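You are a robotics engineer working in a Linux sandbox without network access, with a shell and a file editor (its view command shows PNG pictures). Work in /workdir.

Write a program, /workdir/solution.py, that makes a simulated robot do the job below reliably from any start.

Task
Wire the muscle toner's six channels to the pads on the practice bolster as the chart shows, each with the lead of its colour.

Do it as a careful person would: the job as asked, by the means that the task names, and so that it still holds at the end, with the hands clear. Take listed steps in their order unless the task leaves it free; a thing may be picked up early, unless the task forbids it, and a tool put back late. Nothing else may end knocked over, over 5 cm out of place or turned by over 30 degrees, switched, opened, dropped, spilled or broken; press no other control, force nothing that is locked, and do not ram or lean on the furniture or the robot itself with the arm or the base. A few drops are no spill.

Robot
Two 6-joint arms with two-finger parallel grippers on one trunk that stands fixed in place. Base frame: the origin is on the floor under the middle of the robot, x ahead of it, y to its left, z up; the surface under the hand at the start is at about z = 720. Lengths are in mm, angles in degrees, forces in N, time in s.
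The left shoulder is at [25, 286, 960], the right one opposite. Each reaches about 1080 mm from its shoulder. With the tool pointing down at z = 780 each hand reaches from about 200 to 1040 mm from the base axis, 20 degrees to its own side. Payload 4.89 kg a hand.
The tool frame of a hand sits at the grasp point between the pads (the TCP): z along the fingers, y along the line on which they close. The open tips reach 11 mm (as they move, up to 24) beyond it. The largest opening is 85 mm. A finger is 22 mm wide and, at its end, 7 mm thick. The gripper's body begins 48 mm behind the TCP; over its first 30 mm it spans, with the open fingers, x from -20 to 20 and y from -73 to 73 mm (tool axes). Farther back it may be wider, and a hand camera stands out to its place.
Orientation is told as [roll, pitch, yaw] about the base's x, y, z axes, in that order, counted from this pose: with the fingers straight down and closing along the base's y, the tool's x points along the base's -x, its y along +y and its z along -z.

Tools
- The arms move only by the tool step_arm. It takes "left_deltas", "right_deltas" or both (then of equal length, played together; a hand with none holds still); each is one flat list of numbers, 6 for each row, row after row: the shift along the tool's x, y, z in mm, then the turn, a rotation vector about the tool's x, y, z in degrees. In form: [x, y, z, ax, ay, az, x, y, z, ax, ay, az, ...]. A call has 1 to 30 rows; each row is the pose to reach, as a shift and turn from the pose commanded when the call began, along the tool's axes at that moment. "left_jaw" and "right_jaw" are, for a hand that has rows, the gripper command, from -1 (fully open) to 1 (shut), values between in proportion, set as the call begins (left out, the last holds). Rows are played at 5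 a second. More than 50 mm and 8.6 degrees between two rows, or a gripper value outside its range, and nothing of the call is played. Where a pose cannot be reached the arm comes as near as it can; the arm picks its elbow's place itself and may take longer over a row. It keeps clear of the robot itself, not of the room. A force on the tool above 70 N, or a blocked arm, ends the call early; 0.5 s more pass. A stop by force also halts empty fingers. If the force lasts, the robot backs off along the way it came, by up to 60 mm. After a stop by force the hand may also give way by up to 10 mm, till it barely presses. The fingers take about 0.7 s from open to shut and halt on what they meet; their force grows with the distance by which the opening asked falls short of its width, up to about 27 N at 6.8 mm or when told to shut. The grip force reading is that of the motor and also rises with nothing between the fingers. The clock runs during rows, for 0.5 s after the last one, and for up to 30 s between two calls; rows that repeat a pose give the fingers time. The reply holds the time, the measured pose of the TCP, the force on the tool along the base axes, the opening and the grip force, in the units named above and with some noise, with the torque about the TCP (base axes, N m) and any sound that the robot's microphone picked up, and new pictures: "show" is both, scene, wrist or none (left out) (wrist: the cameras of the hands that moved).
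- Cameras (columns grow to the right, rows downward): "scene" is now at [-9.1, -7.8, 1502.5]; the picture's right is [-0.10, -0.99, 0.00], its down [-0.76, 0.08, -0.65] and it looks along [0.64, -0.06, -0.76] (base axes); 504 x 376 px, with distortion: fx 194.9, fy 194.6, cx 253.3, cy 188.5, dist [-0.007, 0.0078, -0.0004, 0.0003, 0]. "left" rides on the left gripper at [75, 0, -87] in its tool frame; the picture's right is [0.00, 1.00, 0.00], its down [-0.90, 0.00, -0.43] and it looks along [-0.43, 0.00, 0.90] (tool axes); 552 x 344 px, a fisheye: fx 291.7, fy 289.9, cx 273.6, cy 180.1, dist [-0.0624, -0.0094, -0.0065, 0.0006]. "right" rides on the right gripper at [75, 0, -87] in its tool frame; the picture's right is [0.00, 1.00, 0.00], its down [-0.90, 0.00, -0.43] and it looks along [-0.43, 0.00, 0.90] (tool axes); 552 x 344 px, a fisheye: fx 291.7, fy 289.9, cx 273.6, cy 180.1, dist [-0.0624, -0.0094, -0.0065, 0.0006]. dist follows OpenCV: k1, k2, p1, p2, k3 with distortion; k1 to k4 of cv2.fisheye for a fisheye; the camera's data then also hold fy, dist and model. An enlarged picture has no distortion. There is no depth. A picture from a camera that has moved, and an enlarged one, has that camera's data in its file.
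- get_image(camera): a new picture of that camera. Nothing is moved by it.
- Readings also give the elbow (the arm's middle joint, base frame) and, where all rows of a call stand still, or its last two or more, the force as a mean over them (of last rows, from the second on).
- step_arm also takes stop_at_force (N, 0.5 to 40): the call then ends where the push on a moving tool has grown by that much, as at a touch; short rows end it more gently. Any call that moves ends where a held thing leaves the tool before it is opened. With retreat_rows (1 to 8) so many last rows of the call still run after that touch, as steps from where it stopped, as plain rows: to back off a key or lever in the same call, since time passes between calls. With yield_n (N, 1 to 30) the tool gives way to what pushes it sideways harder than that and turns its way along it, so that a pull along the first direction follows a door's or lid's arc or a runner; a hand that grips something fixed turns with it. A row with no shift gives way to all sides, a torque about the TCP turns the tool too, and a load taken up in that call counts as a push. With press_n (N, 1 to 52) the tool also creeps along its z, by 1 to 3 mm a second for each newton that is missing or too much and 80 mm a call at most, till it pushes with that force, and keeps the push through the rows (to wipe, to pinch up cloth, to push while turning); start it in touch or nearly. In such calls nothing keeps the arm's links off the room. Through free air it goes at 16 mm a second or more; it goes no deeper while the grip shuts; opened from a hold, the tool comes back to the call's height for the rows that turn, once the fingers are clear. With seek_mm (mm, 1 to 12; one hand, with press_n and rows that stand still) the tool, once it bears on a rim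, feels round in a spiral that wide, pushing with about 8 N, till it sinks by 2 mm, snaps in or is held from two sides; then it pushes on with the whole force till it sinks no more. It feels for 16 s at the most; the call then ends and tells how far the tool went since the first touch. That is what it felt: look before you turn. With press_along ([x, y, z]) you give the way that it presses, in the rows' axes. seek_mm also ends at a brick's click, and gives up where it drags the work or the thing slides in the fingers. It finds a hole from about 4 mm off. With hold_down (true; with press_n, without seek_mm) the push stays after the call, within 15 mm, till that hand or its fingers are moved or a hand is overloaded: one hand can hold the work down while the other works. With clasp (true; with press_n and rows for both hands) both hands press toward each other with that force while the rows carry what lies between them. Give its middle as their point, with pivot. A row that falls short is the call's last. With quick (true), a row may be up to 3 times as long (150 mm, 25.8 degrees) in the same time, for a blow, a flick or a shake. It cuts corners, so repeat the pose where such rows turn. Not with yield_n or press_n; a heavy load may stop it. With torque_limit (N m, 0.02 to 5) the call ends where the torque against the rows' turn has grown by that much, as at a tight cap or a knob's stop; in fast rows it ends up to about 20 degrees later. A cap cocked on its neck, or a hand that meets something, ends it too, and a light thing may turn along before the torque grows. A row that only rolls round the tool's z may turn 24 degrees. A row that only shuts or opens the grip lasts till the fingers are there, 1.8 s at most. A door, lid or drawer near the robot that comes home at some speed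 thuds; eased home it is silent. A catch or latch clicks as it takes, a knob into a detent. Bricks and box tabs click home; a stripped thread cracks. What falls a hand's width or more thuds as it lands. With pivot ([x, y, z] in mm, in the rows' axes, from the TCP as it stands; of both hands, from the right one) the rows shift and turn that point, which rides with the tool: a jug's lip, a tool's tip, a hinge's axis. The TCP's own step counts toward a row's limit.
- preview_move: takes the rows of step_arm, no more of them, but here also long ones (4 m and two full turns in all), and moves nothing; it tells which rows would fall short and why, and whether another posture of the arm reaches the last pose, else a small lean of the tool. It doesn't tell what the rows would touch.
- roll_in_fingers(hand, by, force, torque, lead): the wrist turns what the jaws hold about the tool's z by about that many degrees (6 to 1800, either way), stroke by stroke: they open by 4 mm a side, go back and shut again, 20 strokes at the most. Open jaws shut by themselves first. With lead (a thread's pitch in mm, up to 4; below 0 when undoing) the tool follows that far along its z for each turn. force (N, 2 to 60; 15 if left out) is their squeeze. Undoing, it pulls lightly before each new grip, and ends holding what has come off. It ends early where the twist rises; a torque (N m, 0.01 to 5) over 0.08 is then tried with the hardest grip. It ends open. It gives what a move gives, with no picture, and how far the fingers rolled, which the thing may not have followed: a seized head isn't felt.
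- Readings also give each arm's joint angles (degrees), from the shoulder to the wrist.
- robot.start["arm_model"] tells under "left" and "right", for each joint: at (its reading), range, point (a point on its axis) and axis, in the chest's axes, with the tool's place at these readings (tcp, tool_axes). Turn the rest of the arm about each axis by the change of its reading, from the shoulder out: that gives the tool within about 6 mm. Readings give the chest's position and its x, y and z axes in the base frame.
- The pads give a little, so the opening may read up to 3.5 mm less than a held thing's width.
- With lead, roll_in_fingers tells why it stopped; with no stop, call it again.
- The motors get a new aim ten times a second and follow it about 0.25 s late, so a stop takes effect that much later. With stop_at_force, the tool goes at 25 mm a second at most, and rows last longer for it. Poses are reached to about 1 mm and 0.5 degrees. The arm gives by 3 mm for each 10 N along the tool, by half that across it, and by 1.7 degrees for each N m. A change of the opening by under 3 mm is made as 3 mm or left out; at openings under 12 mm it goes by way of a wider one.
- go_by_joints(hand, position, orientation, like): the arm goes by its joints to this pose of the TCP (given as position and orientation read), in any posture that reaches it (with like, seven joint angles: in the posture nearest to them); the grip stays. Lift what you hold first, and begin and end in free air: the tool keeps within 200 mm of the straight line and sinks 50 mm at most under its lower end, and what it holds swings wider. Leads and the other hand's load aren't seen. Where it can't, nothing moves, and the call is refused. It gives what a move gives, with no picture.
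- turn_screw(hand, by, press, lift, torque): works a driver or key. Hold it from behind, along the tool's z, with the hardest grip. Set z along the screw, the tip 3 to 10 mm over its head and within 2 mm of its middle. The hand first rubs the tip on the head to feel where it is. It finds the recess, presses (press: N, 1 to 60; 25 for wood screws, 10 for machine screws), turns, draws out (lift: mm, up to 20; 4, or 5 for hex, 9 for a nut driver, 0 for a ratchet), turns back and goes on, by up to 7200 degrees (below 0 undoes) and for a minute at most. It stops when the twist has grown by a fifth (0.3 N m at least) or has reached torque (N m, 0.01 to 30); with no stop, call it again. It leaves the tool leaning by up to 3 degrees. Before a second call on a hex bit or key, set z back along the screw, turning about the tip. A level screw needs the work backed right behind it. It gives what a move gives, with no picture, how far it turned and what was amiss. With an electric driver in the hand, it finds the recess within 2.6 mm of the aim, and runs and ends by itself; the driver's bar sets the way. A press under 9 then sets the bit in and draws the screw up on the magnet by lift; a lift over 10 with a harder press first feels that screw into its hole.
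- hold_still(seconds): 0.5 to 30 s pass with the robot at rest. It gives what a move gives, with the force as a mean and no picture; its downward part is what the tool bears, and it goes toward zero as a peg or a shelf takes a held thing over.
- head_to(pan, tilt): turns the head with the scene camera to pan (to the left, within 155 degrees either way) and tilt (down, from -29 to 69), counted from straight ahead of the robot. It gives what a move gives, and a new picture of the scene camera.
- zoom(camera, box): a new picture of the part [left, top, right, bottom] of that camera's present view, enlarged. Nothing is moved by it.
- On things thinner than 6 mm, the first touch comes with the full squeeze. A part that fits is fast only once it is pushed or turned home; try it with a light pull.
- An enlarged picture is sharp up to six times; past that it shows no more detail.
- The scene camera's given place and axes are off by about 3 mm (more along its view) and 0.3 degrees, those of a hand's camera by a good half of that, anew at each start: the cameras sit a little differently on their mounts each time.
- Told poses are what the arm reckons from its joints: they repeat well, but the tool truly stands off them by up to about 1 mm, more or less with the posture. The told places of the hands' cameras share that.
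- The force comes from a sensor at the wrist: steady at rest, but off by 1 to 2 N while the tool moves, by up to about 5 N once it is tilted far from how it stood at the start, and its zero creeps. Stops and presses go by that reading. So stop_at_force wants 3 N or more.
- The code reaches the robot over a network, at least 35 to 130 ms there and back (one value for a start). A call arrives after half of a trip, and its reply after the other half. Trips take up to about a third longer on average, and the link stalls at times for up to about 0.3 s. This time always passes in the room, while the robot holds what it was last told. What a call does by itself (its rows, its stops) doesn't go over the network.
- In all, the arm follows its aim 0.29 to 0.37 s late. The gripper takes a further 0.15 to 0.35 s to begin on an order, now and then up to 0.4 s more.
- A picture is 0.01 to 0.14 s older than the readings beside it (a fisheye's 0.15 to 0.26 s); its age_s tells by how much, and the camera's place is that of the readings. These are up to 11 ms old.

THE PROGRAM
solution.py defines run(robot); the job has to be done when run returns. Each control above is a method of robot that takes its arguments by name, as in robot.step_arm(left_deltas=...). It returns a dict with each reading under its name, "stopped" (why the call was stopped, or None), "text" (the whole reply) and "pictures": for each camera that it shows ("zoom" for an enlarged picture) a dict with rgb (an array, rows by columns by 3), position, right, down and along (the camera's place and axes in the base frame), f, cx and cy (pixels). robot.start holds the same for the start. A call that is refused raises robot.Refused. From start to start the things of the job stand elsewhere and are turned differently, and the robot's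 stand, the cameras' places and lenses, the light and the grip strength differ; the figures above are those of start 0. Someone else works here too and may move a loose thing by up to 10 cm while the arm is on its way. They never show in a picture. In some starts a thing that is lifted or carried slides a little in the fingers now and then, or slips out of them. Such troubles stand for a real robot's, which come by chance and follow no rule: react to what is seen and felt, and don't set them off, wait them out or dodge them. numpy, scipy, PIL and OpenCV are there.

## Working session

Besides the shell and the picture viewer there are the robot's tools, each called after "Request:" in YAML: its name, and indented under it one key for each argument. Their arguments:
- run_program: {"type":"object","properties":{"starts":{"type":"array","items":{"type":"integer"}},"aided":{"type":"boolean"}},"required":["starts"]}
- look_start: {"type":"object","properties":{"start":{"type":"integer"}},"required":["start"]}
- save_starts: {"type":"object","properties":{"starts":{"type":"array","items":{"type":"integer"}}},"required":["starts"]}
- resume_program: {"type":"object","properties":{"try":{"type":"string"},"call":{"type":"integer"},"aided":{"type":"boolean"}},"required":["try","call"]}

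Start 0 reads:
time: 0.0
left_position: [537.7, 157.2, 1018.5]
left_orientation: [0.0, 0.0, 0.0]
left_wrist_force: [0.0, 0.0, 0.0]
left_moment: [0.0, 0.0, 0.0]
left_gripper_width: 85.0
left_grasp_force: 0.0
left_joint angles: [14.6, 7.5, 0.0, 100.4, 107.9, 90.0, 14.6]
left_elbow: [112.1, 399.2, 1380.9]
right_position: [617.7, -333.1, 1082.5]
right_orientation: [0.0, 0.0, 0.2]
right_wrist_force: [0.0, 0.0, 0.0]
right_moment: [0.0, 0.0, 0.0]
right_gripper_width: 85.0
right_grasp_force: 0.1
right_joint angles: [-4.9, 8.1, 0.0, 90.1, 98.2, 90.0, -5.1]
right_elbow: [121.1, -417.9, 1380.8]
chest position: [0.2, 0.0, 960.0]
chest axes: [[1.0, 0.0004, 0.0], [-0.0004, 1.0, 0.0], [0.0, 0.0, 1.0]]
head pan, tilt: [-5.8, 49.7]
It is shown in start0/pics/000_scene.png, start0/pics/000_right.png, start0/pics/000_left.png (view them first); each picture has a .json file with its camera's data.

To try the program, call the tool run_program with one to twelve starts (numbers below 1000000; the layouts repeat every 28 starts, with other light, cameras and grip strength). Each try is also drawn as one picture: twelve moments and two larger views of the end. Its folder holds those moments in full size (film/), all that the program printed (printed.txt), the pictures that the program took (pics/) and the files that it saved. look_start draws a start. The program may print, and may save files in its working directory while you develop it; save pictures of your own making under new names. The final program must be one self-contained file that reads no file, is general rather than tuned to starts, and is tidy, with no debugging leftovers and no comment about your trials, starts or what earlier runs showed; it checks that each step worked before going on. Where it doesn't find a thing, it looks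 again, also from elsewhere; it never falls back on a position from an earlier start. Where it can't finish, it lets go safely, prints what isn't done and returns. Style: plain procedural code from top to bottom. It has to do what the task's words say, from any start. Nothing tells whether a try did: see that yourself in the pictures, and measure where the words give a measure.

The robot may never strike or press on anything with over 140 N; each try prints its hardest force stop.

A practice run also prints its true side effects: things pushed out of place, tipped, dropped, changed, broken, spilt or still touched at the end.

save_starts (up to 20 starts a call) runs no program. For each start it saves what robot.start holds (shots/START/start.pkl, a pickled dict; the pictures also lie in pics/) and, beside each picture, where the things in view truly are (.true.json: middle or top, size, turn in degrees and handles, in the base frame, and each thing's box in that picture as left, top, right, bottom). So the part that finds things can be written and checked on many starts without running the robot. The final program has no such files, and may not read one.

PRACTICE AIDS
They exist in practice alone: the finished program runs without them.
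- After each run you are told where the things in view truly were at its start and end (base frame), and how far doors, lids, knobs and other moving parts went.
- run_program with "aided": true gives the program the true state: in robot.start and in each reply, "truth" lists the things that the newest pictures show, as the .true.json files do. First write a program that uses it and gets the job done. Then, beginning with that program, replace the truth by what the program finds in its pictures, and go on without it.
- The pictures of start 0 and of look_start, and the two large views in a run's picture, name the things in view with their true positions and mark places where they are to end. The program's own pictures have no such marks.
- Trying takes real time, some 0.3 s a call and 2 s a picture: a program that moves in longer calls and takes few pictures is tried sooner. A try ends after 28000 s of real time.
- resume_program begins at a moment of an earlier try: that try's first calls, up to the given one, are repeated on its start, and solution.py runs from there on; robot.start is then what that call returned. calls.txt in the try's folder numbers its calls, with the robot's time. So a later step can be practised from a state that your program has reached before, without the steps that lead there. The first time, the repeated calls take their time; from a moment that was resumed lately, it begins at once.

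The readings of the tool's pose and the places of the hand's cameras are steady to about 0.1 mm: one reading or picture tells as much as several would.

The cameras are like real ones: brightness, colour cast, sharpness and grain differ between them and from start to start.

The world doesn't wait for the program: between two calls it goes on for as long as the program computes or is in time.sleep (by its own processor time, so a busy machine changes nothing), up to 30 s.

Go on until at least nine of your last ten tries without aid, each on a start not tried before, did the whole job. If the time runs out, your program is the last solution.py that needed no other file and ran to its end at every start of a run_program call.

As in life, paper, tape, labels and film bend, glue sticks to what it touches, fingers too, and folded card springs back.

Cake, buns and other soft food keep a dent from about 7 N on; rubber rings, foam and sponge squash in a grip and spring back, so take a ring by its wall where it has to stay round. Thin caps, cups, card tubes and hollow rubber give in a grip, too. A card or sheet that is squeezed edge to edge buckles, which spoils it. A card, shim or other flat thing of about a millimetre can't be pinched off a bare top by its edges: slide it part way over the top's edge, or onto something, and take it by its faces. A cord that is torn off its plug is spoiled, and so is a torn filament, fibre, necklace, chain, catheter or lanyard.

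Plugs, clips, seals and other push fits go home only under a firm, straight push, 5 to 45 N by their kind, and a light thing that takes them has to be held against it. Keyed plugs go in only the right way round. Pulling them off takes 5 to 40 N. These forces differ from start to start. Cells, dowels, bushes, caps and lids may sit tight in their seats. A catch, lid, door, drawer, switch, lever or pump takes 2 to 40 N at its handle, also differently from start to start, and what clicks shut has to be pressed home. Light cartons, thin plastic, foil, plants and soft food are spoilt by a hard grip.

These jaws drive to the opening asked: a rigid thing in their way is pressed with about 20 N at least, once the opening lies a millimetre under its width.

```bash
cd /workdir; ls -laR . | head -50; cat start0/pics/*.json
```

```text
.:
total 16
drwxr-xr-x  4 agent agent 4096 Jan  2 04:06 .
drwxr-xr-x 22 root  root  4096 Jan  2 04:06 ..
drwxr-xr-x  2 agent agent 4096 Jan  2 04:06 pics
drwxr-xr-x  3 agent agent 4096 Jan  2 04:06 start0

./pics:
total 8
drwxr-xr-x 2 agent agent 4096 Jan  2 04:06 .
drwxr-xr-x 4 agent agent 4096 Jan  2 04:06 ..

./start0:
total 12
drwxr-xr-x 3 agent agent 4096 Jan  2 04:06 .
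drwxr-xr-x 4 agent agent 4096 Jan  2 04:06 ..
drwxr-xr-x 2 agent agent 4096 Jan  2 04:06 pics

./start0/pics:
total 892
drwxr-xr-x 2 agent agent   4096 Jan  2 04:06 .
drwxr-xr-x 3 agent agent   4096 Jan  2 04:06 ..
-rw-r--r-- 1 agent agent    268 Jan  1  1970 000_left.json
-rw-r--r-- 1 agent agent 314594 Jan  1  1970 000_left.png
-rw-r--r-- 1 agent agent    272 Jan  1  1970 000_right.json
-rw-r--r-- 1 agent agent 291082 Jan  1  1970 000_right.png
-rw-r--r-- 1 agent agent    269 Jan  1  1970 000_scene.json
-rw-r--r-- 1 agent agent 281353 Jan  1  1970 000_scene.png
{"position": [461.6, 156.6, 1107.4], "right": [-0.0003, 1.0, 0.0006], "down": [0.9036, 0.0, 0.4285], "along": [0.4285, 0.0007, -0.9036], "f": 291.7, "cx": 273.6, "cy": 180.1, "fy": 289.9, "dist": [-0.0624, -0.0094, -0.0065, 0.0006], "model": "fisheye", "age_s": 0.207}{"position": [542.8, -333.5, 1170.0], "right": [-0.0031, 1.0, 0.0014], "down": [0.9033, 0.0022, 0.4289], "along": [0.4289, 0.0026, -0.9033], "f": 291.7, "cx": 273.6, "cy": 180.1, "fy": 289.9, "dist": [-0.0624, -0.0094, -0.0065, 0.0006], "model": "fisheye", "age_s": 0.224}{"position": [-9.1, -7.8, 1502.5], "right": [-0.1, -0.995, 0.0], "down": [-0.7592, 0.0763, -0.6463], "along": [0.6431, -0.0646, -0.7631], "f": 194.9, "cx": 253.3, "cy": 188.5, "fy": 194.6, "dist": [-0.007, 0.0078, -0.0004, 0.0003, 0], "model": "radial", "age_s": 0.021}
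```

View /workdir/start0/pics/000_scene.png

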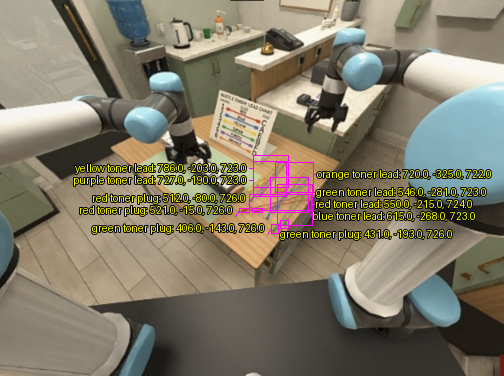

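View /workdir/start0/pics/000_right.png

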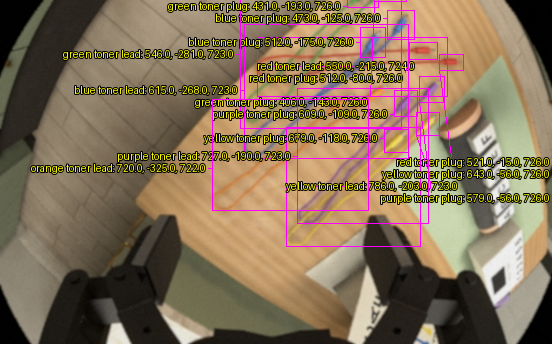

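View /workdir/start0/pics/000_left.png

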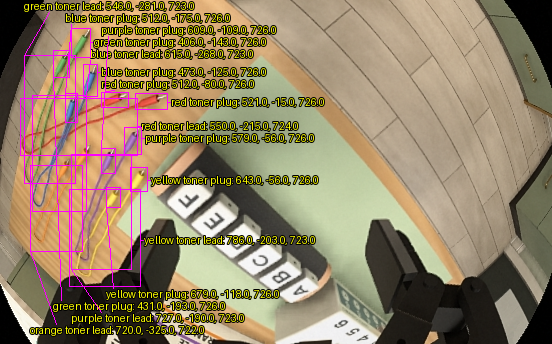

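Request:
save_starts:
  starts: [0,1,2,3,4,5,6,7,8,9,10,11,12,13,14,15,16,17,18,19]

```text
shots/0: start.pkl, pics/000_scene.true.json, pics/000_right.true.json, pics/000_left.true.json
shots/1: start.pkl, pics/000_scene.true.json, pics/000_right.true.json, pics/000_left.true.json
shots/2: start.pkl, pics/000_scene.true.json, pics/000_right.true.json, pics/000_left.true.json
shots/3: start.pkl, pics/000_scene.true.json, pics/000_right.true.json, pics/000_left.true.json
shots/4: start.pkl, pics/000_scene.true.json, pics/000_right.true.json, pics/000_left.true.json
shots/5: start.pkl, pics/000_scene.true.json, pics/000_right.true.json, pics/000_left.true.json
shots/6: start.pkl, pics/000_scene.true.json, pics/000_right.true.json, pics/000_left.true.json
shots/7: start.pkl, pics/000_scene.true.json, pics/000_right.true.json, pics/000_left.true.json
shots/8: start.pkl, pics/000_scene.true.json, pics/000_right.true.json, pics/000_left.true.json
shots/9: start.pkl, pics/000_scene.true.json, pics/000_right.true.json, pics/000_left.true.json
shots/10: start.pkl, pics/000_scene.true.json, pics/000_right.true.json, pics/000_left.true.json
shots/11: start.pkl, pics/000_scene.true.json, pics/000_right.true.json, pics/000_left.true.json
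shots/12: start.pkl, pics/000_scene.true.json, pics/000_right.true.json, pics/000_left.true.json
shots/13: start.pkl, pics/000_scene.true.json, pics/000_right.true.json, pics/000_left.true.json
shots/14: start.pkl, pics/000_scene.true.json, pics/000_right.true.json, pics/000_left.true.json
shots/15: start.pkl, pics/000_scene.true.json, pics/000_right.true.json, pics/000_left.true.json
shots/16: start.pkl, pics/000_scene.true.json, pics/000_right.true.json, pics/000_left.true.json
shots/17: start.pkl, pics/000_scene.true.json, pics/000_right.true.json, pics/000_left.true.json
shots/18: start.pkl, pics/000_scene.true.json, pics/000_right.true.json, pics/000_left.true.json
shots/19: start.pkl, pics/000_scene.true.json, pics/000_right.true.json, pics/000_left.true.json
```

Request:
look_start:
  start: 1

```text
time: 0.0
left_position: [548.0, 113.9, 1101.5]
left_orientation: [0.0, 0.0, 0.0]
left_wrist_force: [0.0, 0.0, 0.0]
left_moment: [0.0, 0.0, 0.0]
left_gripper_width: 85.3
left_grasp_force: 0.1
left_joint angles: [18.6, 9.5, 0.0, 85.7, 95.2, 90.0, 18.6]
left_elbow: [124.1, 391.0, 1379.2]
right_position: [531.7, -456.2, 1033.2]
right_orientation: [0.0, 0.1, 0.0]
right_wrist_force: [0.0, 0.0, 0.0]
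right_moment: [0.0, 0.0, 0.0]
right_gripper_width: 85.3
right_grasp_force: 0.1
right_joint angles: [-20.9, -3.1, 0.0, 109.2, 106.1, 90.0, -20.8]
right_elbow: [41.1, -405.1, 1384.0]
chest position: [0.1, -0.2, 960.0]
chest axes: [[1.0, 0.0004, 0.0], [-0.0004, 1.0, 0.0], [0.0, 0.0, 1.0]]
head pan, tilt: [-5.3, 47.5]
pictures: runs/002_start1/pics/000_scene.png, runs/002_start1/pics/000_right.png, runs/002_start1/pics/000_left.png
```

```bash
cd /workdir; ls -R shots/0 runs; for f in shots/0/pics/*.true.json; do echo $f; cat $f; echo; done; python -c "
import pickle
d=pickle.load(open('shots/0/start.pkl','rb'))
for k,v in d.items():
    if k=='pictures':
        for c,p in v.items(): print(c,{a:(b.shape if a=='rgb' else b) for a,b in p.items()})
    else: print(k,repr(v))
"; nproc; free -g; python -V; pip list 2>/dev/null
```

```text
runs:
002_start1

runs/002_start1:
pics

runs/002_start1/pics:
000_left.json
000_left.png
000_right.json
000_right.png
000_scene.json
000_scene.png

shots/0:
pics
start.pkl

shots/0/pics:
000_left.json
000_left.png
000_left.true.json
000_right.json
000_right.png
000_right.true.json
000_scene.json
000_scene.png
000_scene.true.json
shots/0/pics/000_left.true.json
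{"time_s": 0.0, "things": [{"name": "red toner lead", "centre": [550.0, -215.0, 724.0], "corners": [[526.0, -39.0, 726.0], [526.0, -39.0, 726.0], [559.0, -353.0, 729.0], [582.0, -347.0, 727.0]], "top_z": 729.0, "box": [20, 98, 137, 155]}, {"name": "red toner plug", "centre": [521.0, -15.0, 726.0], "size": [12.0, 12.0, 52.0], "yaw": 12.0, "tilt": 90, "foot_top_z": [719.0, 733.0], "box": [135, 93, 167, 109]}, {"name": "red toner plug", "centre": [512.0, -80.0, 726.0], "size": [12.0, 12.0, 52.0], "yaw": 12.0, "tilt": 90, "foot_top_z": [719.0, 733.0], "box": [101, 92, 128, 107]}, {"name": "blue toner lead", "centre": [615.0, -268.0, 723.0], "corners": [[493.0, -138.0, 726.0], [493.0, -138.0, 726.0], [697.0, -379.0, 722.0], [713.0, -366.0, 722.0]], "top_z": 727.0, "box": [32, 95, 86, 211]}, {"name": "blue toner plug", "centre": [473.0, -125.0, 726.0], "size": [12.0, 12.0, 52.0], "yaw": 58.0, "tilt": 90, "foot_top_z": [720.0, 733.0], "box": [83, 64, 97, 96]}, {"name": "blue toner plug", "centre": [512.0, -175.0, 726.0], "size": [12.0, 12.0, 52.0], "yaw": 58.0, "tilt": 89, "foot_top_z": [720.0, 733.0], "box": [65, 93, 77, 122]}, {"name": "yellow toner lead", "centre": [786.0, -203.0, 723.0], "corners": [[901.0, -287.0, 723.0], [661.0, -73.0, 726.0], [661.0, -73.0, 726.0], [884.0, -306.0, 725.0]], "top_z": 726.0, "box": [69, 189, 140, 286]}, {"name": "yellow toner plug", "centre": [643.0, -56.0, 726.0], "size": [12.0, 12.0, 52.0], "yaw": 48.0, "tilt": 90, "foot_top_z": [719.0, 733.0], "box": [130, 167, 147, 191]}, {"name": "yellow toner plug", "centre": [679.0, -118.0, 726.0], "size": [12.0, 12.0, 52.0], "yaw": 44.0, "tilt": 90, "foot_top_z": [719.0, 733.0], "box": [106, 187, 120, 207]}, {"name": "green toner lead", "centre": [546.0, -281.0, 723.0], "corners": [[654.0, -365.0, 722.0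], [423.0, -160.0, 726.0], [423.0, -160.0, 726.0], [638.0, -382.0, 722.0]], "top_z": 727.0, "box": [24, 55, 75, 183]}, {"name": "green toner plug", "centre": [406.0, -143.0, 726.0], "size": [12.0, 12.0, 52.0], "yaw": 45.0, "tilt": 90, "foot_top_z": [720.0, 733.0], "box": [71, 28, 90, 57]}, {"name": "green toner plug", "centre": [431.0, -193.0, 726.0], "size": [12.0, 12.0, 52.0], "yaw": 45.0, "tilt": 90, "foot_top_z": [720.0, 733.0], "box": [53, 50, 69, 77]}, {"name": "purple toner lead", "centre": [727.0, -190.0, 723.0], "corners": [[847.0, -263.0, 722.0], [597.0, -72.0, 726.0], [597.0, -72.0, 726.0], [833.0, -284.0, 722.0]], "top_z": 726.0, "box": [71, 154, 131, 269]}, {"name": "purple toner plug", "centre": [579.0, -56.0, 726.0], "size": [12.0, 12.0, 52.0], "yaw": 49.0, "tilt": 90, "foot_top_z": [720.0, 733.0], "box": [124, 127, 141, 154]}, {"name": "purple toner plug", "centre": [609.0, -109.0, 726.0], "size": [12.0, 12.0, 52.0], "yaw": 50.0, "tilt": 90, "foot_top_z": [720.0, 733.0], "box": [101, 148, 115, 173]}, {"name": "orange toner lead", "centre": [720.0, -325.0, 722.0], "corners": [[614.0, -182.0, 726.0], [614.0, -182.0, 726.0], [796.0, -442.0, 722.0], [820.0, -424.0, 722.0]], "top_z": 726.0, "box": [30, 165, 82, 251]}]}
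shots/0/pics/000_right.true.json
{"time_s": 0.0, "things": [{"name": "red toner lead", "centre": [550.0, -215.0, 724.0], "corners": [[526.0, -39.0, 726.0], [526.0, -39.0, 726.0], [559.0, -353.0, 729.0], [582.0, -347.0, 727.0]], "top_z": 729.0, "box": [257, 37, 447, 96]}, {"name": "red toner plug", "centre": [521.0, -15.0, 726.0], "size": [12.0, 12.0, 52.0], "yaw": 12.0, "tilt": 90, "foot_top_z": [719.0, 733.0], "box": [439, 54, 463, 70]}, {"name": "red toner plug", "centre": [512.0, -80.0, 726.0], "size": [12.0, 12.0, 52.0], "yaw": 12.0, "tilt": 90, "foot_top_z": [719.0, 733.0], "box": [409, 42, 437, 59]}, {"name": "blue toner lead", "centre": [615.0, -268.0, 723.0], "corners": [[493.0, -138.0, 726.0], [493.0, -138.0, 726.0], [697.0, -379.0, 722.0], [713.0, -366.0, 722.0]], "top_z": 727.0, "box": [244, 24, 408, 158]}, {"name": "blue toner plug", "centre": [473.0, -125.0, 726.0], "size": [12.0, 12.0, 52.0], "yaw": 58.0, "tilt": 90, "foot_top_z": [720.0, 733.0], "box": [387, 10, 414, 39]}, {"name": "blue toner plug", "centre": [512.0, -175.0, 726.0], "size": [12.0, 12.0, 52.0], "yaw": 58.0, "tilt": 89, "foot_top_z": [720.0, 733.0], "box": [360, 27, 385, 57]}, {"name": "yellow toner lead", "centre": [786.0, -203.0, 723.0], "corners": [[901.0, -287.0, 723.0], [661.0, -73.0, 726.0], [661.0, -73.0, 726.0], [884.0, -306.0, 725.0]], "top_z": 726.0, "box": [286, 127, 420, 246]}, {"name": "yellow toner plug", "centre": [643.0, -56.0, 726.0], "size": [12.0, 12.0, 52.0], "yaw": 48.0, "tilt": 90, "foot_top_z": [719.0, 733.0], "box": [416, 112, 439, 135]}, {"name": "yellow toner plug", "centre": [679.0, -118.0, 726.0], "size": [12.0, 12.0, 52.0], "yaw": 44.0, "tilt": 90, "foot_top_z": [719.0, 733.0], "box": [384, 129, 408, 152]}, {"name": "green toner lead", "centre": [546.0, -281.0,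 723.0], "corners": [[654.0, -365.0, 722.0], [423.0, -160.0, 726.0], [423.0, -160.0, 726.0], [638.0, -382.0, 722.0]], "top_z": 727.0, "box": [240, -15, 401, 128]}, {"name": "green toner plug", "centre": [406.0, -143.0, 726.0], "size": [12.0, 12.0, 52.0], "yaw": 45.0, "tilt": 90, "foot_top_z": [720.0, 733.0], "box": [374, -25, 406, 1]}, {"name": "green toner plug", "centre": [431.0, -193.0, 726.0], "size": [12.0, 12.0, 52.0], "yaw": 45.0, "tilt": 90, "foot_top_z": [720.0, 733.0], "box": [347, -18, 378, 7]}, {"name": "purple toner lead", "centre": [727.0, -190.0, 723.0], "corners": [[847.0, -263.0, 722.0], [597.0, -72.0, 726.0], [597.0, -72.0, 726.0], [833.0, -284.0, 722.0]], "top_z": 726.0, "box": [297, 88, 428, 223]}, {"name": "purple toner plug", "centre": [579.0, -56.0, 726.0], "size": [12.0, 12.0, 52.0], "yaw": 49.0, "tilt": 90, "foot_top_z": [720.0, 733.0], "box": [419, 76, 444, 102]}, {"name": "purple toner plug", "centre": [609.0, -109.0, 726.0], "size": [12.0, 12.0, 52.0], "yaw": 50.0, "tilt": 90, "foot_top_z": [720.0, 733.0], "box": [394, 90, 417, 116]}, {"name": "orange toner lead", "centre": [720.0, -325.0, 722.0], "corners": [[614.0, -182.0, 726.0], [614.0, -182.0, 726.0], [796.0, -442.0, 722.0], [820.0, -424.0, 722.0]], "top_z": 726.0, "box": [212, 99, 368, 210]}]}
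shots/0/pics/000_scene.true.json
{"time_s": 0.0, "things": [{"name": "red toner lead", "centre": [550.0, -215.0, 724.0], "corners": [[526.0, -39.0, 726.0], [526.0, -39.0, 726.0], [559.0, -353.0, 729.0], [582.0, -347.0, 727.0]], "top_z": 729.0, "box": [249, 194, 311, 210]}, {"name": "red toner plug", "centre": [521.0, -15.0, 726.0], "size": [12.0, 12.0, 52.0], "yaw": 12.0, "tilt": 90, "foot_top_z": [719.0, 733.0], "box": [239, 208, 249, 212]}, {"name": "red toner plug", "centre": [512.0, -80.0, 726.0], "size": [12.0, 12.0, 52.0], "yaw": 12.0, "tilt": 90, "foot_top_z": [719.0, 733.0], "box": [252, 208, 262, 212]}, {"name": "blue toner lead", "centre": [615.0, -268.0, 723.0], "corners": [[493.0, -138.0, 726.0], [493.0, -138.0, 726.0], [697.0, -379.0, 722.0], [713.0, -366.0, 722.0]], "top_z": 727.0, "box": [270, 177, 308, 212]}, {"name": "blue toner plug", "centre": [473.0, -125.0, 726.0], "size": [12.0, 12.0, 52.0], "yaw": 58.0, "tilt": 90, "foot_top_z": [720.0, 733.0]}, {"name": "blue toner plug", "centre": [512.0, -175.0, 726.0], "size": [12.0, 12.0, 52.0], "yaw": 58.0, "tilt": 89, "foot_top_z": [720.0, 733.0]}, {"name": "yellow toner lead", "centre": [786.0, -203.0, 723.0], "corners": [[901.0, -287.0, 723.0], [661.0, -73.0, 726.0], [661.0, -73.0, 726.0], [884.0, -306.0, 725.0]], "top_z": 726.0, "box": [253, 155, 288, 187]}, {"name": "yellow toner plug", "centre": [643.0, -56.0, 726.0], "size": [12.0, 12.0, 52.0], "yaw": 48.0, "tilt": 90, "foot_top_z": [719.0, 733.0]}, {"name": "yellow toner plug", "centre": [679.0, -118.0, 726.0], "size": [12.0, 12.0, 52.0], "yaw": 44.0, "tilt": 90, "foot_top_z": [719.0, 733.0]}, {"name": "green toner lead", "centre": [546.0, -281.0, 723.0], "corners": [[654.0, -365.0, 722.0], [423.0, -160.0, 726.0], [423.0, -160.0, 726.0], [638.0, -382.0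, 722.0]], "top_z": 727.0, "box": [277, 184, 312, 225]}, {"name": "green toner plug", "centre": [406.0, -143.0, 726.0], "size": [12.0, 12.0, 52.0], "yaw": 45.0, "tilt": 90, "foot_top_z": [720.0, 733.0], "box": [271, 224, 278, 233]}, {"name": "green toner plug", "centre": [431.0, -193.0, 726.0], "size": [12.0, 12.0, 52.0], "yaw": 45.0, "tilt": 90, "foot_top_z": [720.0, 733.0], "box": [280, 220, 288, 228]}, {"name": "purple toner lead", "centre": [727.0, -190.0, 723.0], "corners": [[847.0, -263.0, 722.0], [597.0, -72.0, 726.0], [597.0, -72.0, 726.0], [833.0, -284.0, 722.0]], "top_z": 726.0, "box": [253, 161, 286, 196]}, {"name": "purple toner plug", "centre": [579.0, -56.0, 726.0], "size": [12.0, 12.0, 52.0], "yaw": 49.0, "tilt": 90, "foot_top_z": [720.0, 733.0]}, {"name": "purple toner plug", "centre": [609.0, -109.0, 726.0], "size": [12.0, 12.0, 52.0], "yaw": 50.0, "tilt": 90, "foot_top_z": [720.0, 733.0]}, {"name": "orange toner lead", "centre": [720.0, -325.0, 722.0], "corners": [[614.0, -182.0, 726.0], [614.0, -182.0, 726.0], [796.0, -442.0, 722.0], [820.0, -424.0, 722.0]], "top_z": 726.0, "box": [275, 162, 313, 192]}]}
stopped None
text 'time: 0.0\nleft_position: [537.7, 157.2, 1018.5]\nleft_orientation: [0.0, 0.0, 0.0]\nleft_wrist_force: [0.0, 0.0, 0.0]\nleft_moment: [0.0, 0.0, 0.0]\nleft_gripper_width: 85.0\nleft_grasp_force: 0.0\nleft_joint angles: [14.6, 7.5, 0.0, 100.4, 107.9, 90.0, 14.6]\nleft_elbow: [112.1, 399.2, 1380.9]\nright_position: [617.7, -333.1, 1082.5]\nright_orientation: [0.0, 0.0, 0.2]\nright_wrist_force: [0.0, 0.0, 0.0]\nright_moment: [0.0, 0.0, 0.0]\nright_gripper_width: 85.0\nright_grasp_force: 0.1\nright_joint angles: [-4.9, 8.1, 0.0, 90.1, 98.2, 90.0, -5.1]\nright_elbow: [121.1, -417.9, 1380.8]\nchest position: [0.2, 0.0, 960.0]\nchest axes: [[1.0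, 0.0004, 0.0], [-0.0004, 1.0, 0.0], [0.0, 0.0, 1.0]]\nhead pan, tilt: [-5.8, 49.7]'
time 0.0
left_position [537.7, 157.2, 1018.5]
left_orientation [0.0, 0.0, 0.0]
left_wrist_force [0.0, 0.0, 0.0]
left_moment [0.0, 0.0, 0.0]
left_gripper_width 85.0
left_grasp_force 0.0
left_joint angles [14.6, 7.5, 0.0, 100.4, 107.9, 90.0, 14.6]
left_elbow [112.1, 399.2, 1380.9]
right_position [617.7, -333.1, 1082.5]
right_orientation [0.0, 0.0, 0.2]
right_wrist_force [0.0, 0.0, 0.0]
right_moment [0.0, 0.0, 0.0]
right_gripper_width 85.0
right_grasp_force 0.1
right_joint angles [-4.9, 8.1, 0.0, 90.1, 98.2, 90.0, -5.1]
right_elbow [121.1, -417.9, 1380.8]
chest position [0.2, 0.0, 960.0]
chest axes [[1.0, 0.0004, 0.0], [-0.0004, 1.0, 0.0], [0.0, 0.0, 1.0]]
head pan, tilt [-5.8, 49.7]
scene {'position': array([  -9.1,   -7.8, 1502.5]), 'right': array([-0.1  , -0.995,  0.   ]), 'down': array([-0.7592,  0.0763, -0.6463]), 'along': array([ 0.6431, -0.0646, -0.7631]), 'f': 194.9, 'cx': 253.3, 'cy': 188.5, 'fy': 194.6, 'dist': array([-0.007 ,  0.0078, -0.0004,  0.0003,  0.    ]), 'model': 'radial', 'age_s': 0.021, 'rgb': (376, 504, 3)}
right {'position': array([ 542.8, -333.5, 1170. ]), 'right': array([-0.0031,  1.    ,  0.0014]), 'down': array([0.9033, 0.0022, 0.4289]), 'along': array([ 0.4289,  0.0026, -0.9033]), 'f': 291.7, 'cx': 273.6, 'cy': 180.1, 'fy': 289.9, 'dist': array([-0.0624, -0.0094, -0.0065,  0.0006]), 'model': 'fisheye', 'age_s': 0.224, 'rgb': (344, 552, 3)}
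left {'position': array([ 461.6,  156.6, 1107.4]), 'right': array([-3.e-04,  1.e+00,  6.e-04]), 'down': array([0.9036, 0.    , 0.4285]), 'along': array([ 4.285e-01,  7.000e-04, -9.036e-01]), 'f': 291.7, 'cx': 273.6, 'cy': 180.1, 'fy': 289.9, 'dist': array([-0.0624, -0.0094, -0.0065,  0.0006]), 'model': 'fisheye', 'age_s': 0.207, 'rgb': (344, 552, 3)}
arm_model {'left': {'at': [14.59, 7.55, 0.0, 100.41, 107.93, 89.96, 14.61], 'range': [[-170.0, 170.0], [-95.0, 112.0], [0.0, 0.0], [2.0, 164.0], [-66.0, 273.0], [-170.0, 170.0], [-175.0, 175.0]], 'point': [[60.0, 420.0, 0.0], [25.2, 286.4, 0.0], [25.2, 286.4, 0.0], [112.3, 399.2, 421.3], [473.2, 305.2, 300.5], [441.2, 182.3, 300.5], [537.9, 157.1, 200.4]], 'axis': [[0.0, 0.0, -1.0], [0.2518, 0.9678, 0.0], [0.0, 0.0, 0.0], [0.2518, 0.9678, 0.0], [-0.2518, -0.9678, 0.0], [0.9678, -0.2518, -0.0005], [0.0007, 0.0006, 1.0]], 'slides': [False, False, False, False, False, False, False], 'tcp': [537.8, 157.0, 58.4], 'tool_axes': [[-1.0, -0.0004, 0.0007], [-0.0004, 1.0, -0.0006], [-0.0007, -0.0006, -1.0]]}, 'right': {'at': [-4.91, 8.14, 0.0, 90.09, 98.22, 89.98, -5.09], 'range': [[-170.0, 170.0], [-95.0, 112.0], [0.0, 0.0], [2.0, 164.0], [-66.0, 273.0], [-170.0, 170.0], [-175.0, 175.0]], 'point': [[60.0, -420.0, 0.0], [71.8, -282.5, 0.0], [71.8, -282.5, 0.0], [120.5, -418.2, 420.7], [507.1, -451.4, 364.6], [518.0, -324.9, 364.6], [617.6, -333.4, 264.6]], 'axis': [[0.0, 0.0, 1.0], [0.0856, 0.9963, 0.0], [0.0, 0.0, 0.0], [0.0856, 0.9963, 0.0], [-0.0856, -0.9963, 0.0], [-0.9963, 0.0856, 0.0001], [-0.0001, 0.0004, -1.0]], 'slides': [False, False, False, False, False, False, False], 'tcp': [617.6, -333.4, 122.6], 'tool_axes': [[-1.0, -0.0031, 0.0001], [-0.0031, 1.0, 0.0004], [-0.0001, 0.0004, -1.0]]}}
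2
               total        used        free      shared  buff/cache   available
Mem:               3           0           3           0           0           3
Swap:              0           0           0
Python 3.13.15
```

```bash
cd /workdir; python -c "
import pickle, numpy as np, cv2, scipy, PIL
print(cv2.__version__, np.__version__, scipy.__version__, PIL.__version__)
import os
os.makedirs('v',exist_ok=True)
for k in range(0,20,4):
  rows=[]
  for s in range(k,k+4):
    d=pickle.load(open(f'shots/{s}/start.pkl','rb'))
    ims=[]
    for c in ['scene','left','right']:
        im=d['pictures'][c]['rgb']
        im=cv2.copyMakeBorder(im,0,376-im.shape[0],0,0,0)
        ims.append(im)
    rows.append(np.hstack(ims))
  cv2.imwrite(f'v/ov{k}.png',np.vstack(rows)[:,:,::-1])
"; python -c "import torch" ; python -c "import sklearn"; python -c "import matplotlib"; python -c "import skimage"; fc-list | head; which gcc cc g++
```

```text
4.12.0 2.3.5 1.16.1 12.3.0Traceback (most recent call last):
  File "<string>", line 1, in <module>
    import torch
ModuleNotFoundError: No module named 'torch'
Traceback (most recent call last):
  File "<string>", line 1, in <module>
    import sklearn
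ModuleNotFoundError: No module named 'sklearn'
Traceback (most recent call last):
  File "<string>", line 1, in <module>
    import matplotlib
ModuleNotFoundError: No module named 'matplotlib'
Traceback (most recent call last):
  File "<string>", line 1, in <module>
    import skimage
ModuleNotFoundError: No module named 'skimage'
bash: fc-list: command not found
which: no gcc in (/usr/local/sbin:/usr/local/bin:/usr/sbin:/usr/bin:/sbin:/bin)
which: no cc in (/usr/local/sbin:/usr/local/bin:/usr/sbin:/usr/bin:/sbin:/bin)
which: no g++ in (/usr/local/sbin:/usr/local/bin:/usr/sbin:/usr/bin:/sbin:/bin)
```

View /workdir/v/ov0.png

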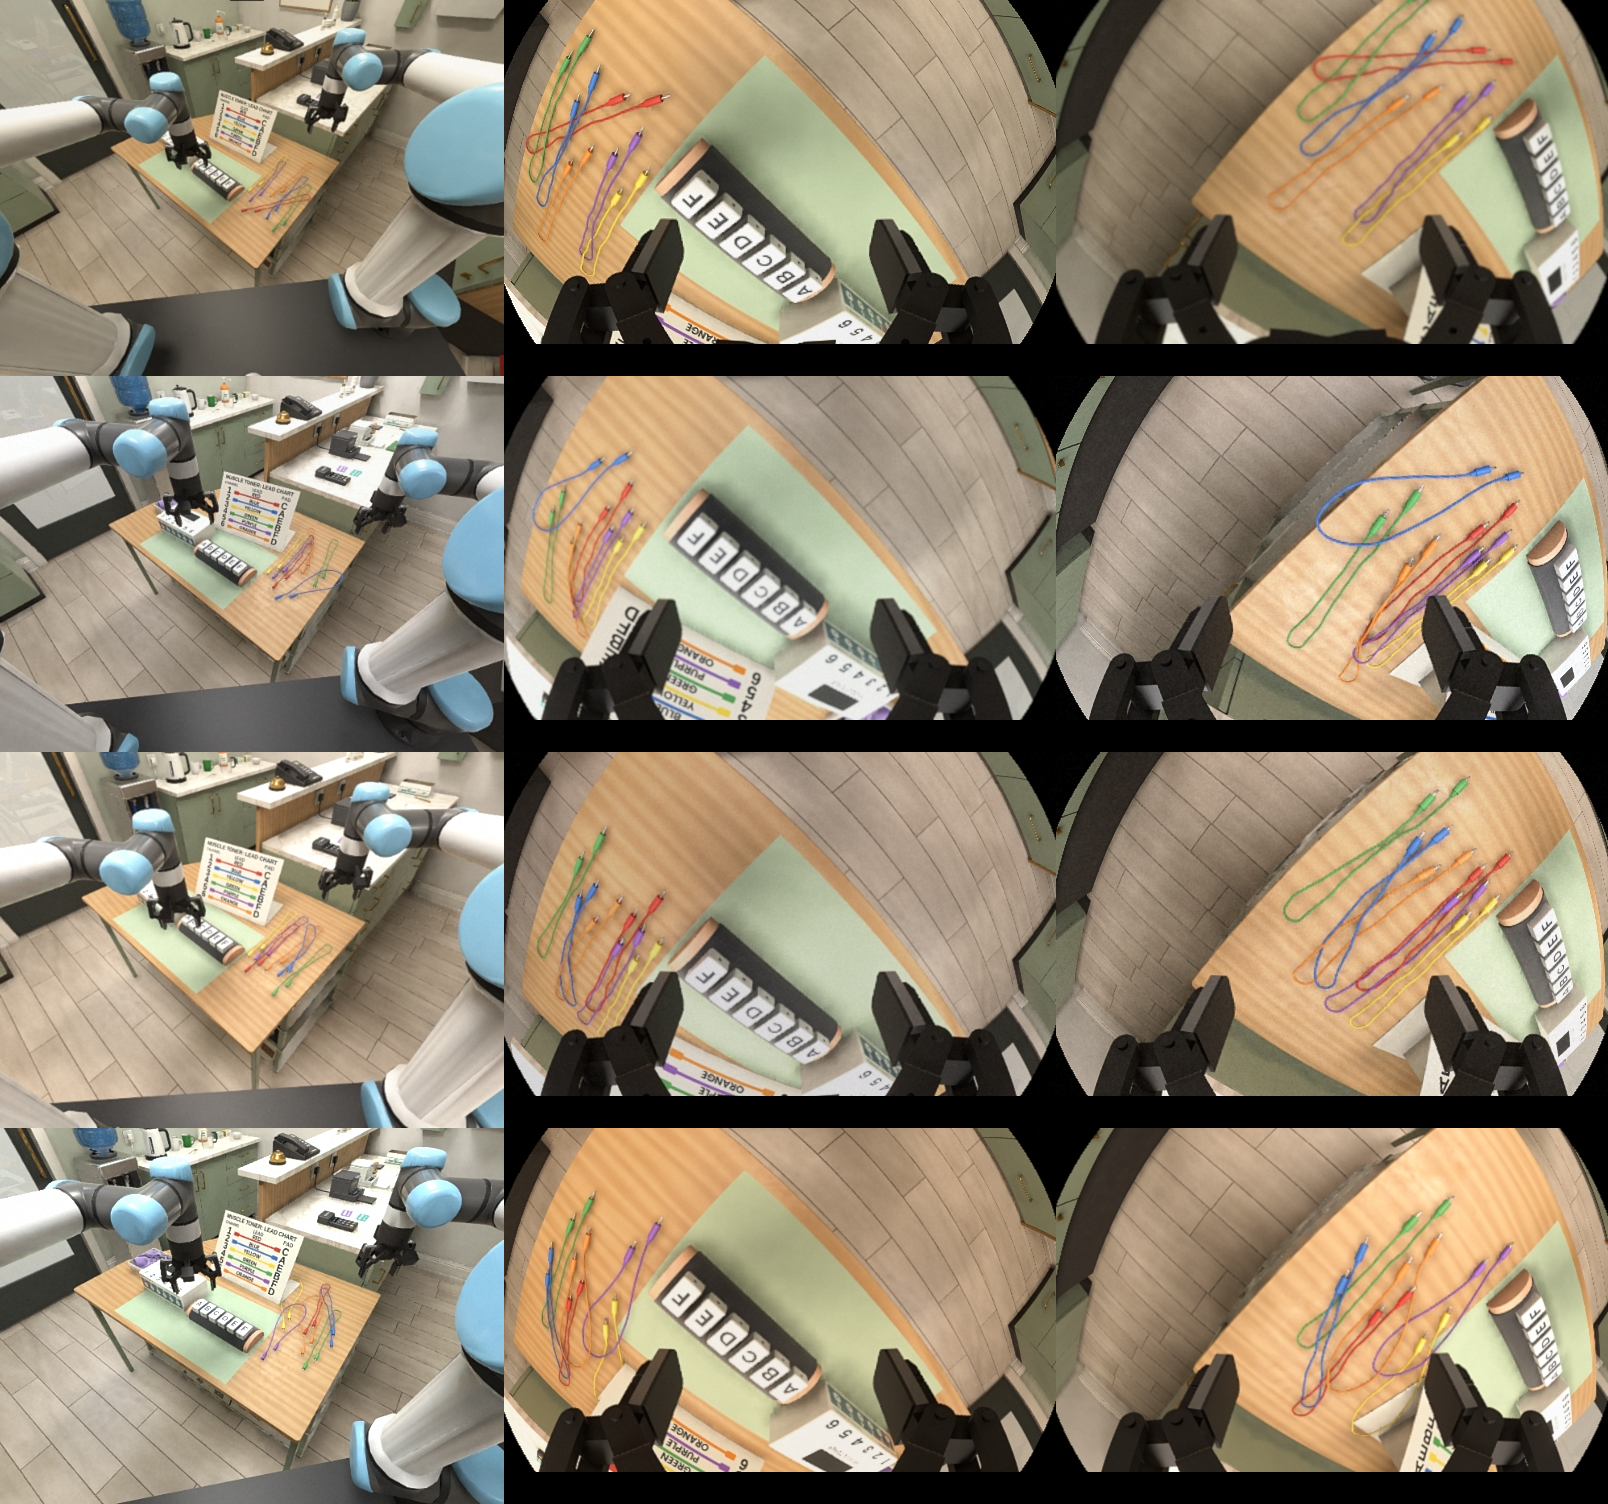

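```bash
cd /workdir; python -c "
import pickle, numpy as np, cv2
rows=[]
for k in range(4,20,4):
  ims=[]
  for s in range(k,k+4):
    d=pickle.load(open(f'shots/{s}/start.pkl','rb'))
    ims.append(d['pictures']['scene']['rgb'])
    print(s,d['left_position'],d['right_position'],d['chest position'],d['head pan, tilt'],d['pictures']['scene']['f'],d['pictures']['left']['f'],d['pictures']['right']['f'],d['pictures']['left']['rgb'].shape)
  rows.append(np.hstack(ims))
cv2.imwrite(f'v/sc.png',np.vstack(rows)[:,:,::-1])
"; python - <<'E'
import json,glob
for s in range(20):
    names=set()
    for f in glob.glob(f'/workdir/shots/{s}/pics/*.true.json'):
        for t in json.load(open(f))['things']:
            if 'toner lead' not in t['name'] and 'toner plug' not in t['name']: print(s,t)
E
```

```text
4 [606.1, 127.3, 1084.7] [559.2, -285.3, 1024.4] [-0.0, -0.1, 959.9] [-8.8, 47.2] 251.9 291.7 291.7 (344, 552, 3)
5 [534.7, 168.1, 1101.7] [503.7, -246.3, 1094.4] [-0.0, 0.0, 959.9] [-4.2, 43.0] 250.0 291.7 291.7 (344, 552, 3)
6 [533.2, 172.7, 1039.0] [564.9, -363.7, 1085.0] [-0.1, -0.1, 960.1] [-9.7, 43.9] 200.8 291.7 291.7 (344, 552, 3)
7 [530.9, 179.8, 1067.8] [675.2, -312.3, 1063.7] [0.0, -0.0, 960.0] [-3.9, 47.1] 262.3 291.7 291.7 (344, 552, 3)
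8 [550.4, 107.0, 1058.3] [524.7, -414.8, 1079.2] [0.2, 0.1, 960.0] [-10.7, 48.3] 205.7 291.7 291.7 (344, 552, 3)
9 [537.5, 160.7, 1087.3] [643.1, -334.1, 1004.5] [-0.1, -0.1, 960.1] [-2.4, 46.5] 202.6 291.7 291.7 (344, 552, 3)
10 [546.1, 127.0, 1046.3] [593.1, -453.3, 1055.2] [0.1, -0.1, 960.0] [-6.4, 47.6] 230.7 291.7 291.7 (344, 552, 3)
11 [587.4, 171.0, 1084.8] [649.0, -475.3, 1044.0] [0.0, 0.0, 960.1] [-4.6, 45.4] 210.5 291.7 291.7 (344, 552, 3)
12 [531.3, 178.9, 1081.1] [638.7, -415.3, 1059.6] [-0.0, 0.0, 959.8] [-3.5, 46.3] 235.9 291.7 291.7 (344, 552, 3)
13 [556.8, 64.6, 1105.6] [527.1, -342.4, 1003.1] [-0.0, -0.2, 960.2] [-13.9, 40.8] 263.3 291.7 291.7 (344, 552, 3)
14 [539.9, 151.1, 1108.0] [528.1, -398.1, 1097.6] [-0.1, -0.2, 960.0] [-5.8, 47.2] 196.4 291.7 291.7 (344, 552, 3)
15 [555.7, 78.7, 1077.1] [557.3, -472.9, 1018.7] [-0.1, -0.1, 959.9] [-14.4, 38.0] 210.9 291.7 291.7 (344, 552, 3)
16 [643.9, 272.7, 1076.1] [637.2, -387.7, 1049.4] [0.1, -0.1, 960.1] [-4.3, 46.8] 221.0 291.7 291.7 (344, 552, 3)
17 [612.6, 56.9, 1022.8] [513.3, -461.9, 1029.6] [0.0, -0.1, 960.0] [-9.3, 47.4] 189.8 291.7 291.7 (344, 552, 3)
18 [570.1, 176.1, 1026.2] [614.9, -337.9, 1092.6] [0.0, 0.0, 960.0] [-1.8, 47.2] 238.9 291.7 291.7 (344, 552, 3)
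19 [526.1, 192.6, 1022.8] [604.0, -342.3, 1065.2] [0.1, 0.1, 960.2] [-1.0, 42.4] 261.4 291.7 291.7 (344, 552, 3)
```

View /workdir/v/sc.png

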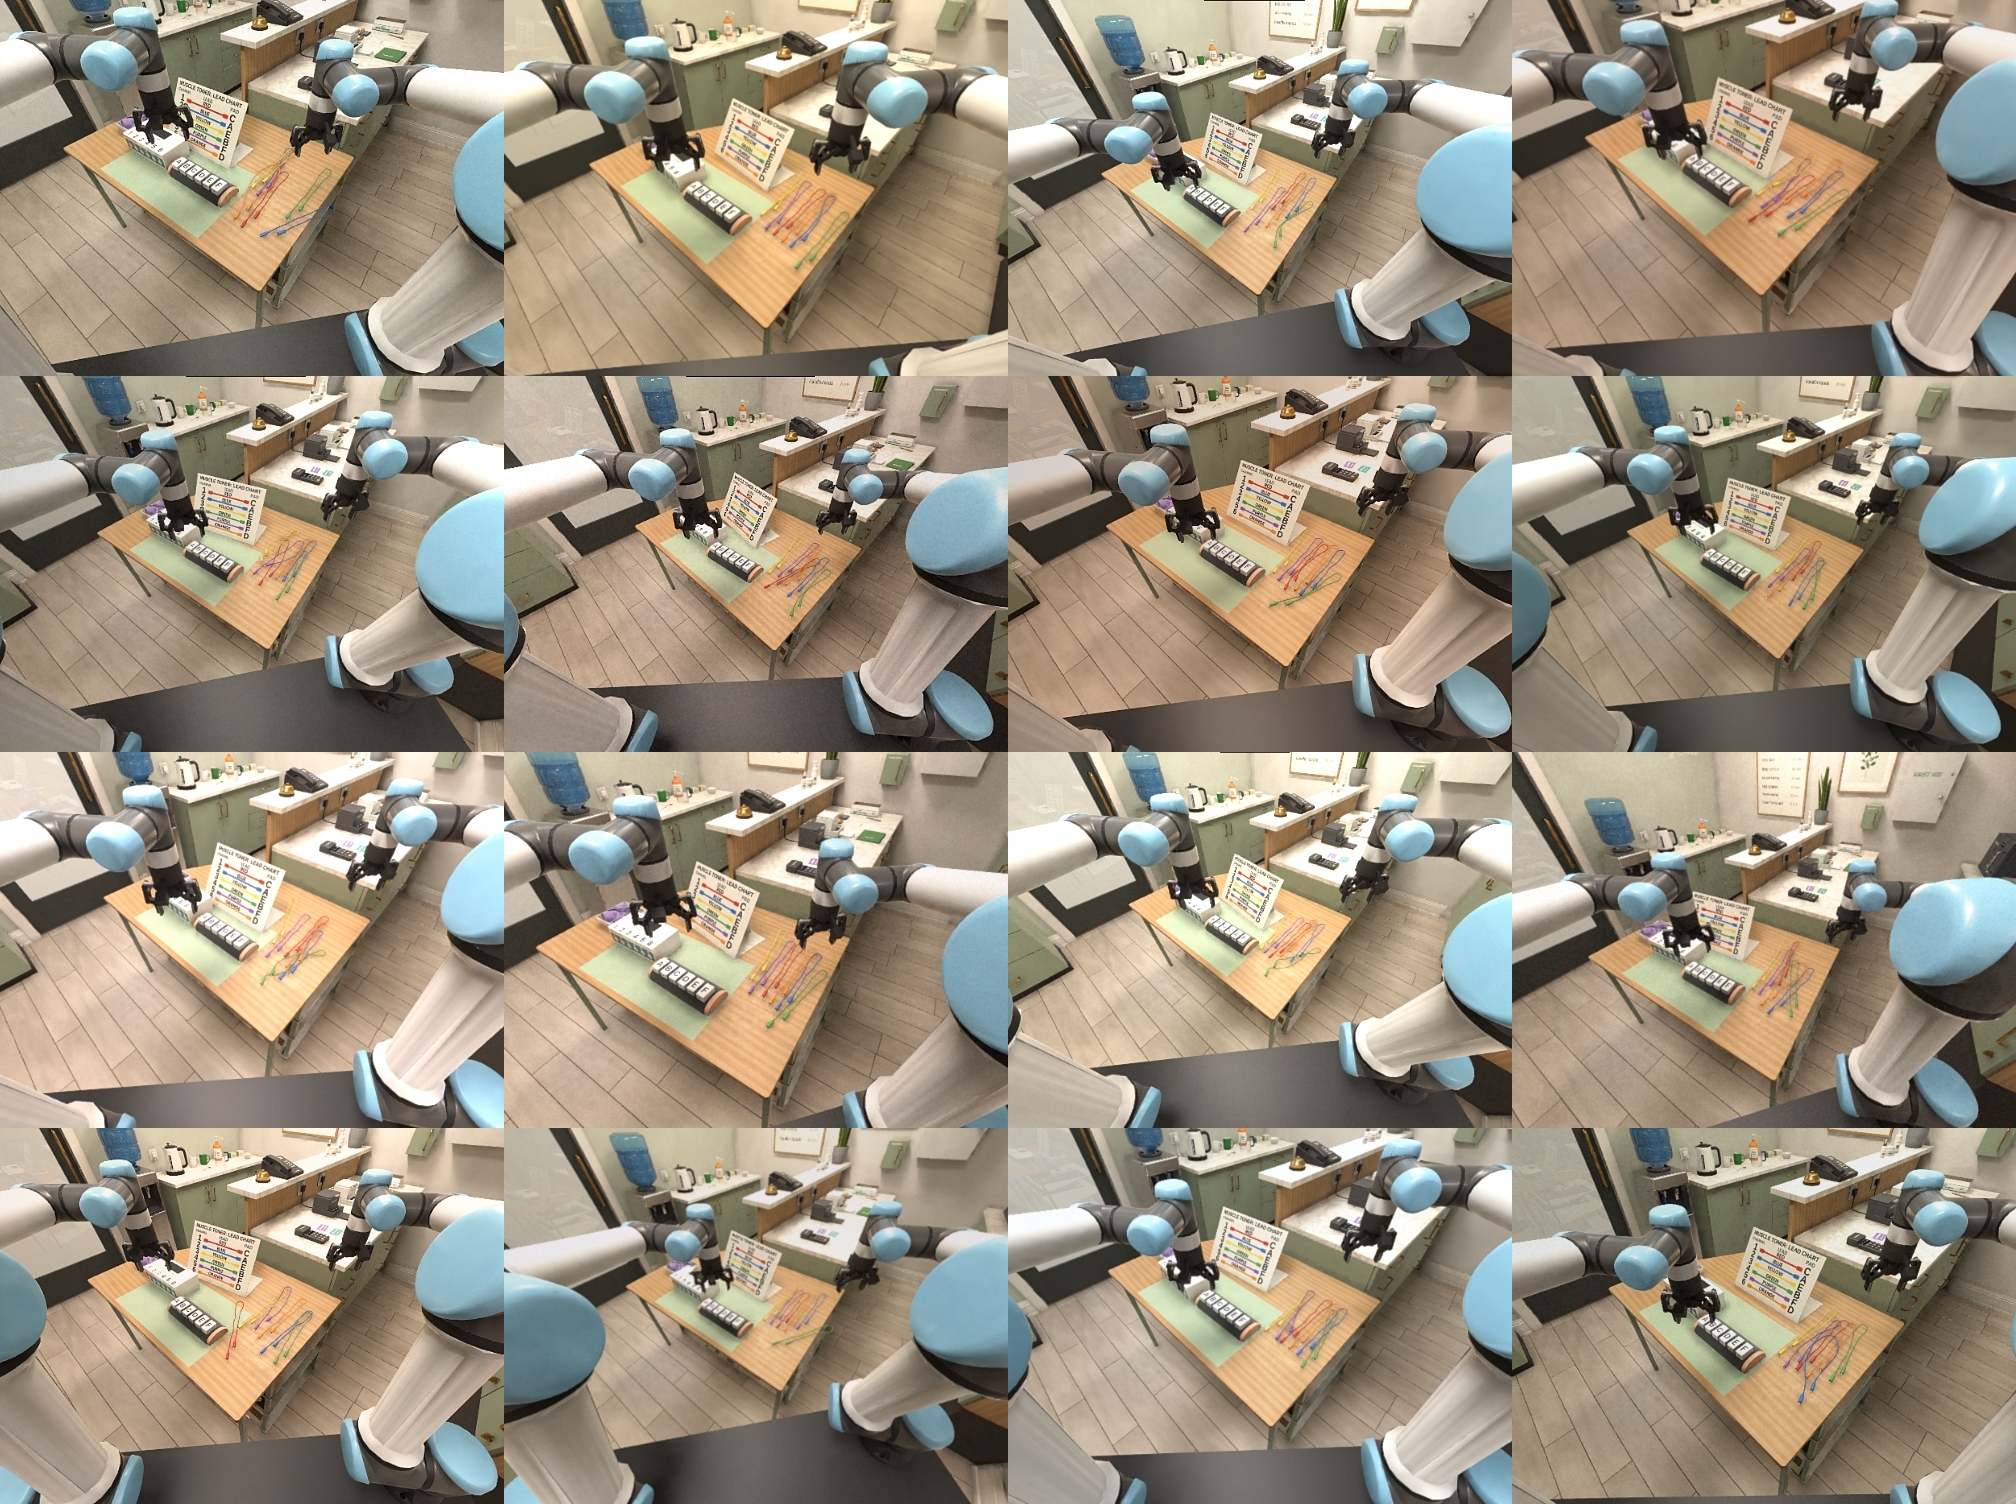

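```bash
mkdir -p /workdir/dev; cd /workdir/dev; cat > lib0.py <<'E'
import pickle
import numpy as np, cv2
from scipy.spatial.transform import Rotation as Rot
DOWN=np.diag([-1.,1,-1])
class S: pass
def rot(rpy): return Rot.from_euler('xyz',rpy,degrees=True).as_matrix()@DOWN
def ori(yaw,tilt=0):
    # tilt>0 : fingers lean forward (away from the camera side)
    return Rot.from_euler('z',yaw,degrees=True).as_matrix()@Rot.from_euler('y',-tilt,degrees=True).as_matrix()@DOWN
def pose(h): return np.array(S.r[h+'_position'],float),rot(S.r[h+'_orientation'])
def rows_to(h,p,R,step=45,turn=8,n=None):
    p0,R0=pose(h); d=R0.T@(np.array(p,float)-p0); w=Rot.from_matrix(R0.T@R).as_rotvec(degrees=True)
    n=n or max(1,int(np.ceil(max(np.linalg.norm(d)/step,np.linalg.norm(w)/turn))))
    return [list(np.r_[d,w]*(i+1)/n) for i in range(n)]
def move(h,p,R,jaw=None,step=45,turn=8,hold=1,**kw):
    while True:
        rows=rows_to(h,p,R,step,turn); rows+=rows[-1:]*hold
        a={h+'_deltas':[float(v) for r in rows[:30] for v in r]}
        if jaw is not None: a[h+'_jaw']=jaw
        S.r=S.robot.step_arm(**a,**kw)
        if len(rows)<=30 or S.r['stopped']: break
    q,Q=pose(h)
    print('move',h,np.round(p,1),'->',q,S.r[h+'_orientation'],'F',S.r[h+'_wrist_force'],'w',S.r[h+'_gripper_width'],'j',S.r[h+'_joint angles'],S.r['stopped'])
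    return S.r
S.log=[]
def keep(name,pic):
    S.log.append((name,pic,{k:v for k,v in S.r.items() if k not in('pictures',)}))
    pickle.dump(S.log,open('log.pkl','wb'))
def snap(h,name=''):
    r=S.robot.get_image(camera=h); pic=r['pictures'][h]; keep(name,pic); return pic
def zoom(h,box,name=''):
    r=S.robot.zoom(camera=h,box=list(box)); pic=r['pictures']['zoom']; keep(name,pic); return pic
E
cat > e1.py <<'E'
def run(robot):
    S.robot=robot; S.r=robot.start
    print(robot.start.get('truth'))
    p=zoom('scene',[200,75,300,175]); print({k:(v.shape if k=='rgb' else v) for k,v in p.items()})
    move('left',[450,450,1050],ori(0))
    print(S.r['text'])
    zoom('scene',[120,100,280,230])
    zoom('scene',[210,130,340,250])
    move('left',[600,330,900],ori(-45,15))
    snap('left')
    p=zoom('left',[140,20,410,260]); print({k:(v.shape if k=='rgb' else v) for k,v in p.items()})
    move('left',[540,170,900],ori(-45,15))
    snap('left')
    zoom('left',[140,20,410,260])
    move('left',[450,450,1050],ori(0))
    move('right',[520,-60,830],ori(60),jaw=0.3)
    snap('right')
    zoom('right',[140,20,410,260])
    print(S.r['text'])
E
cat lib0.py e1.py > ../solution.py
```

```text
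(no output)
```

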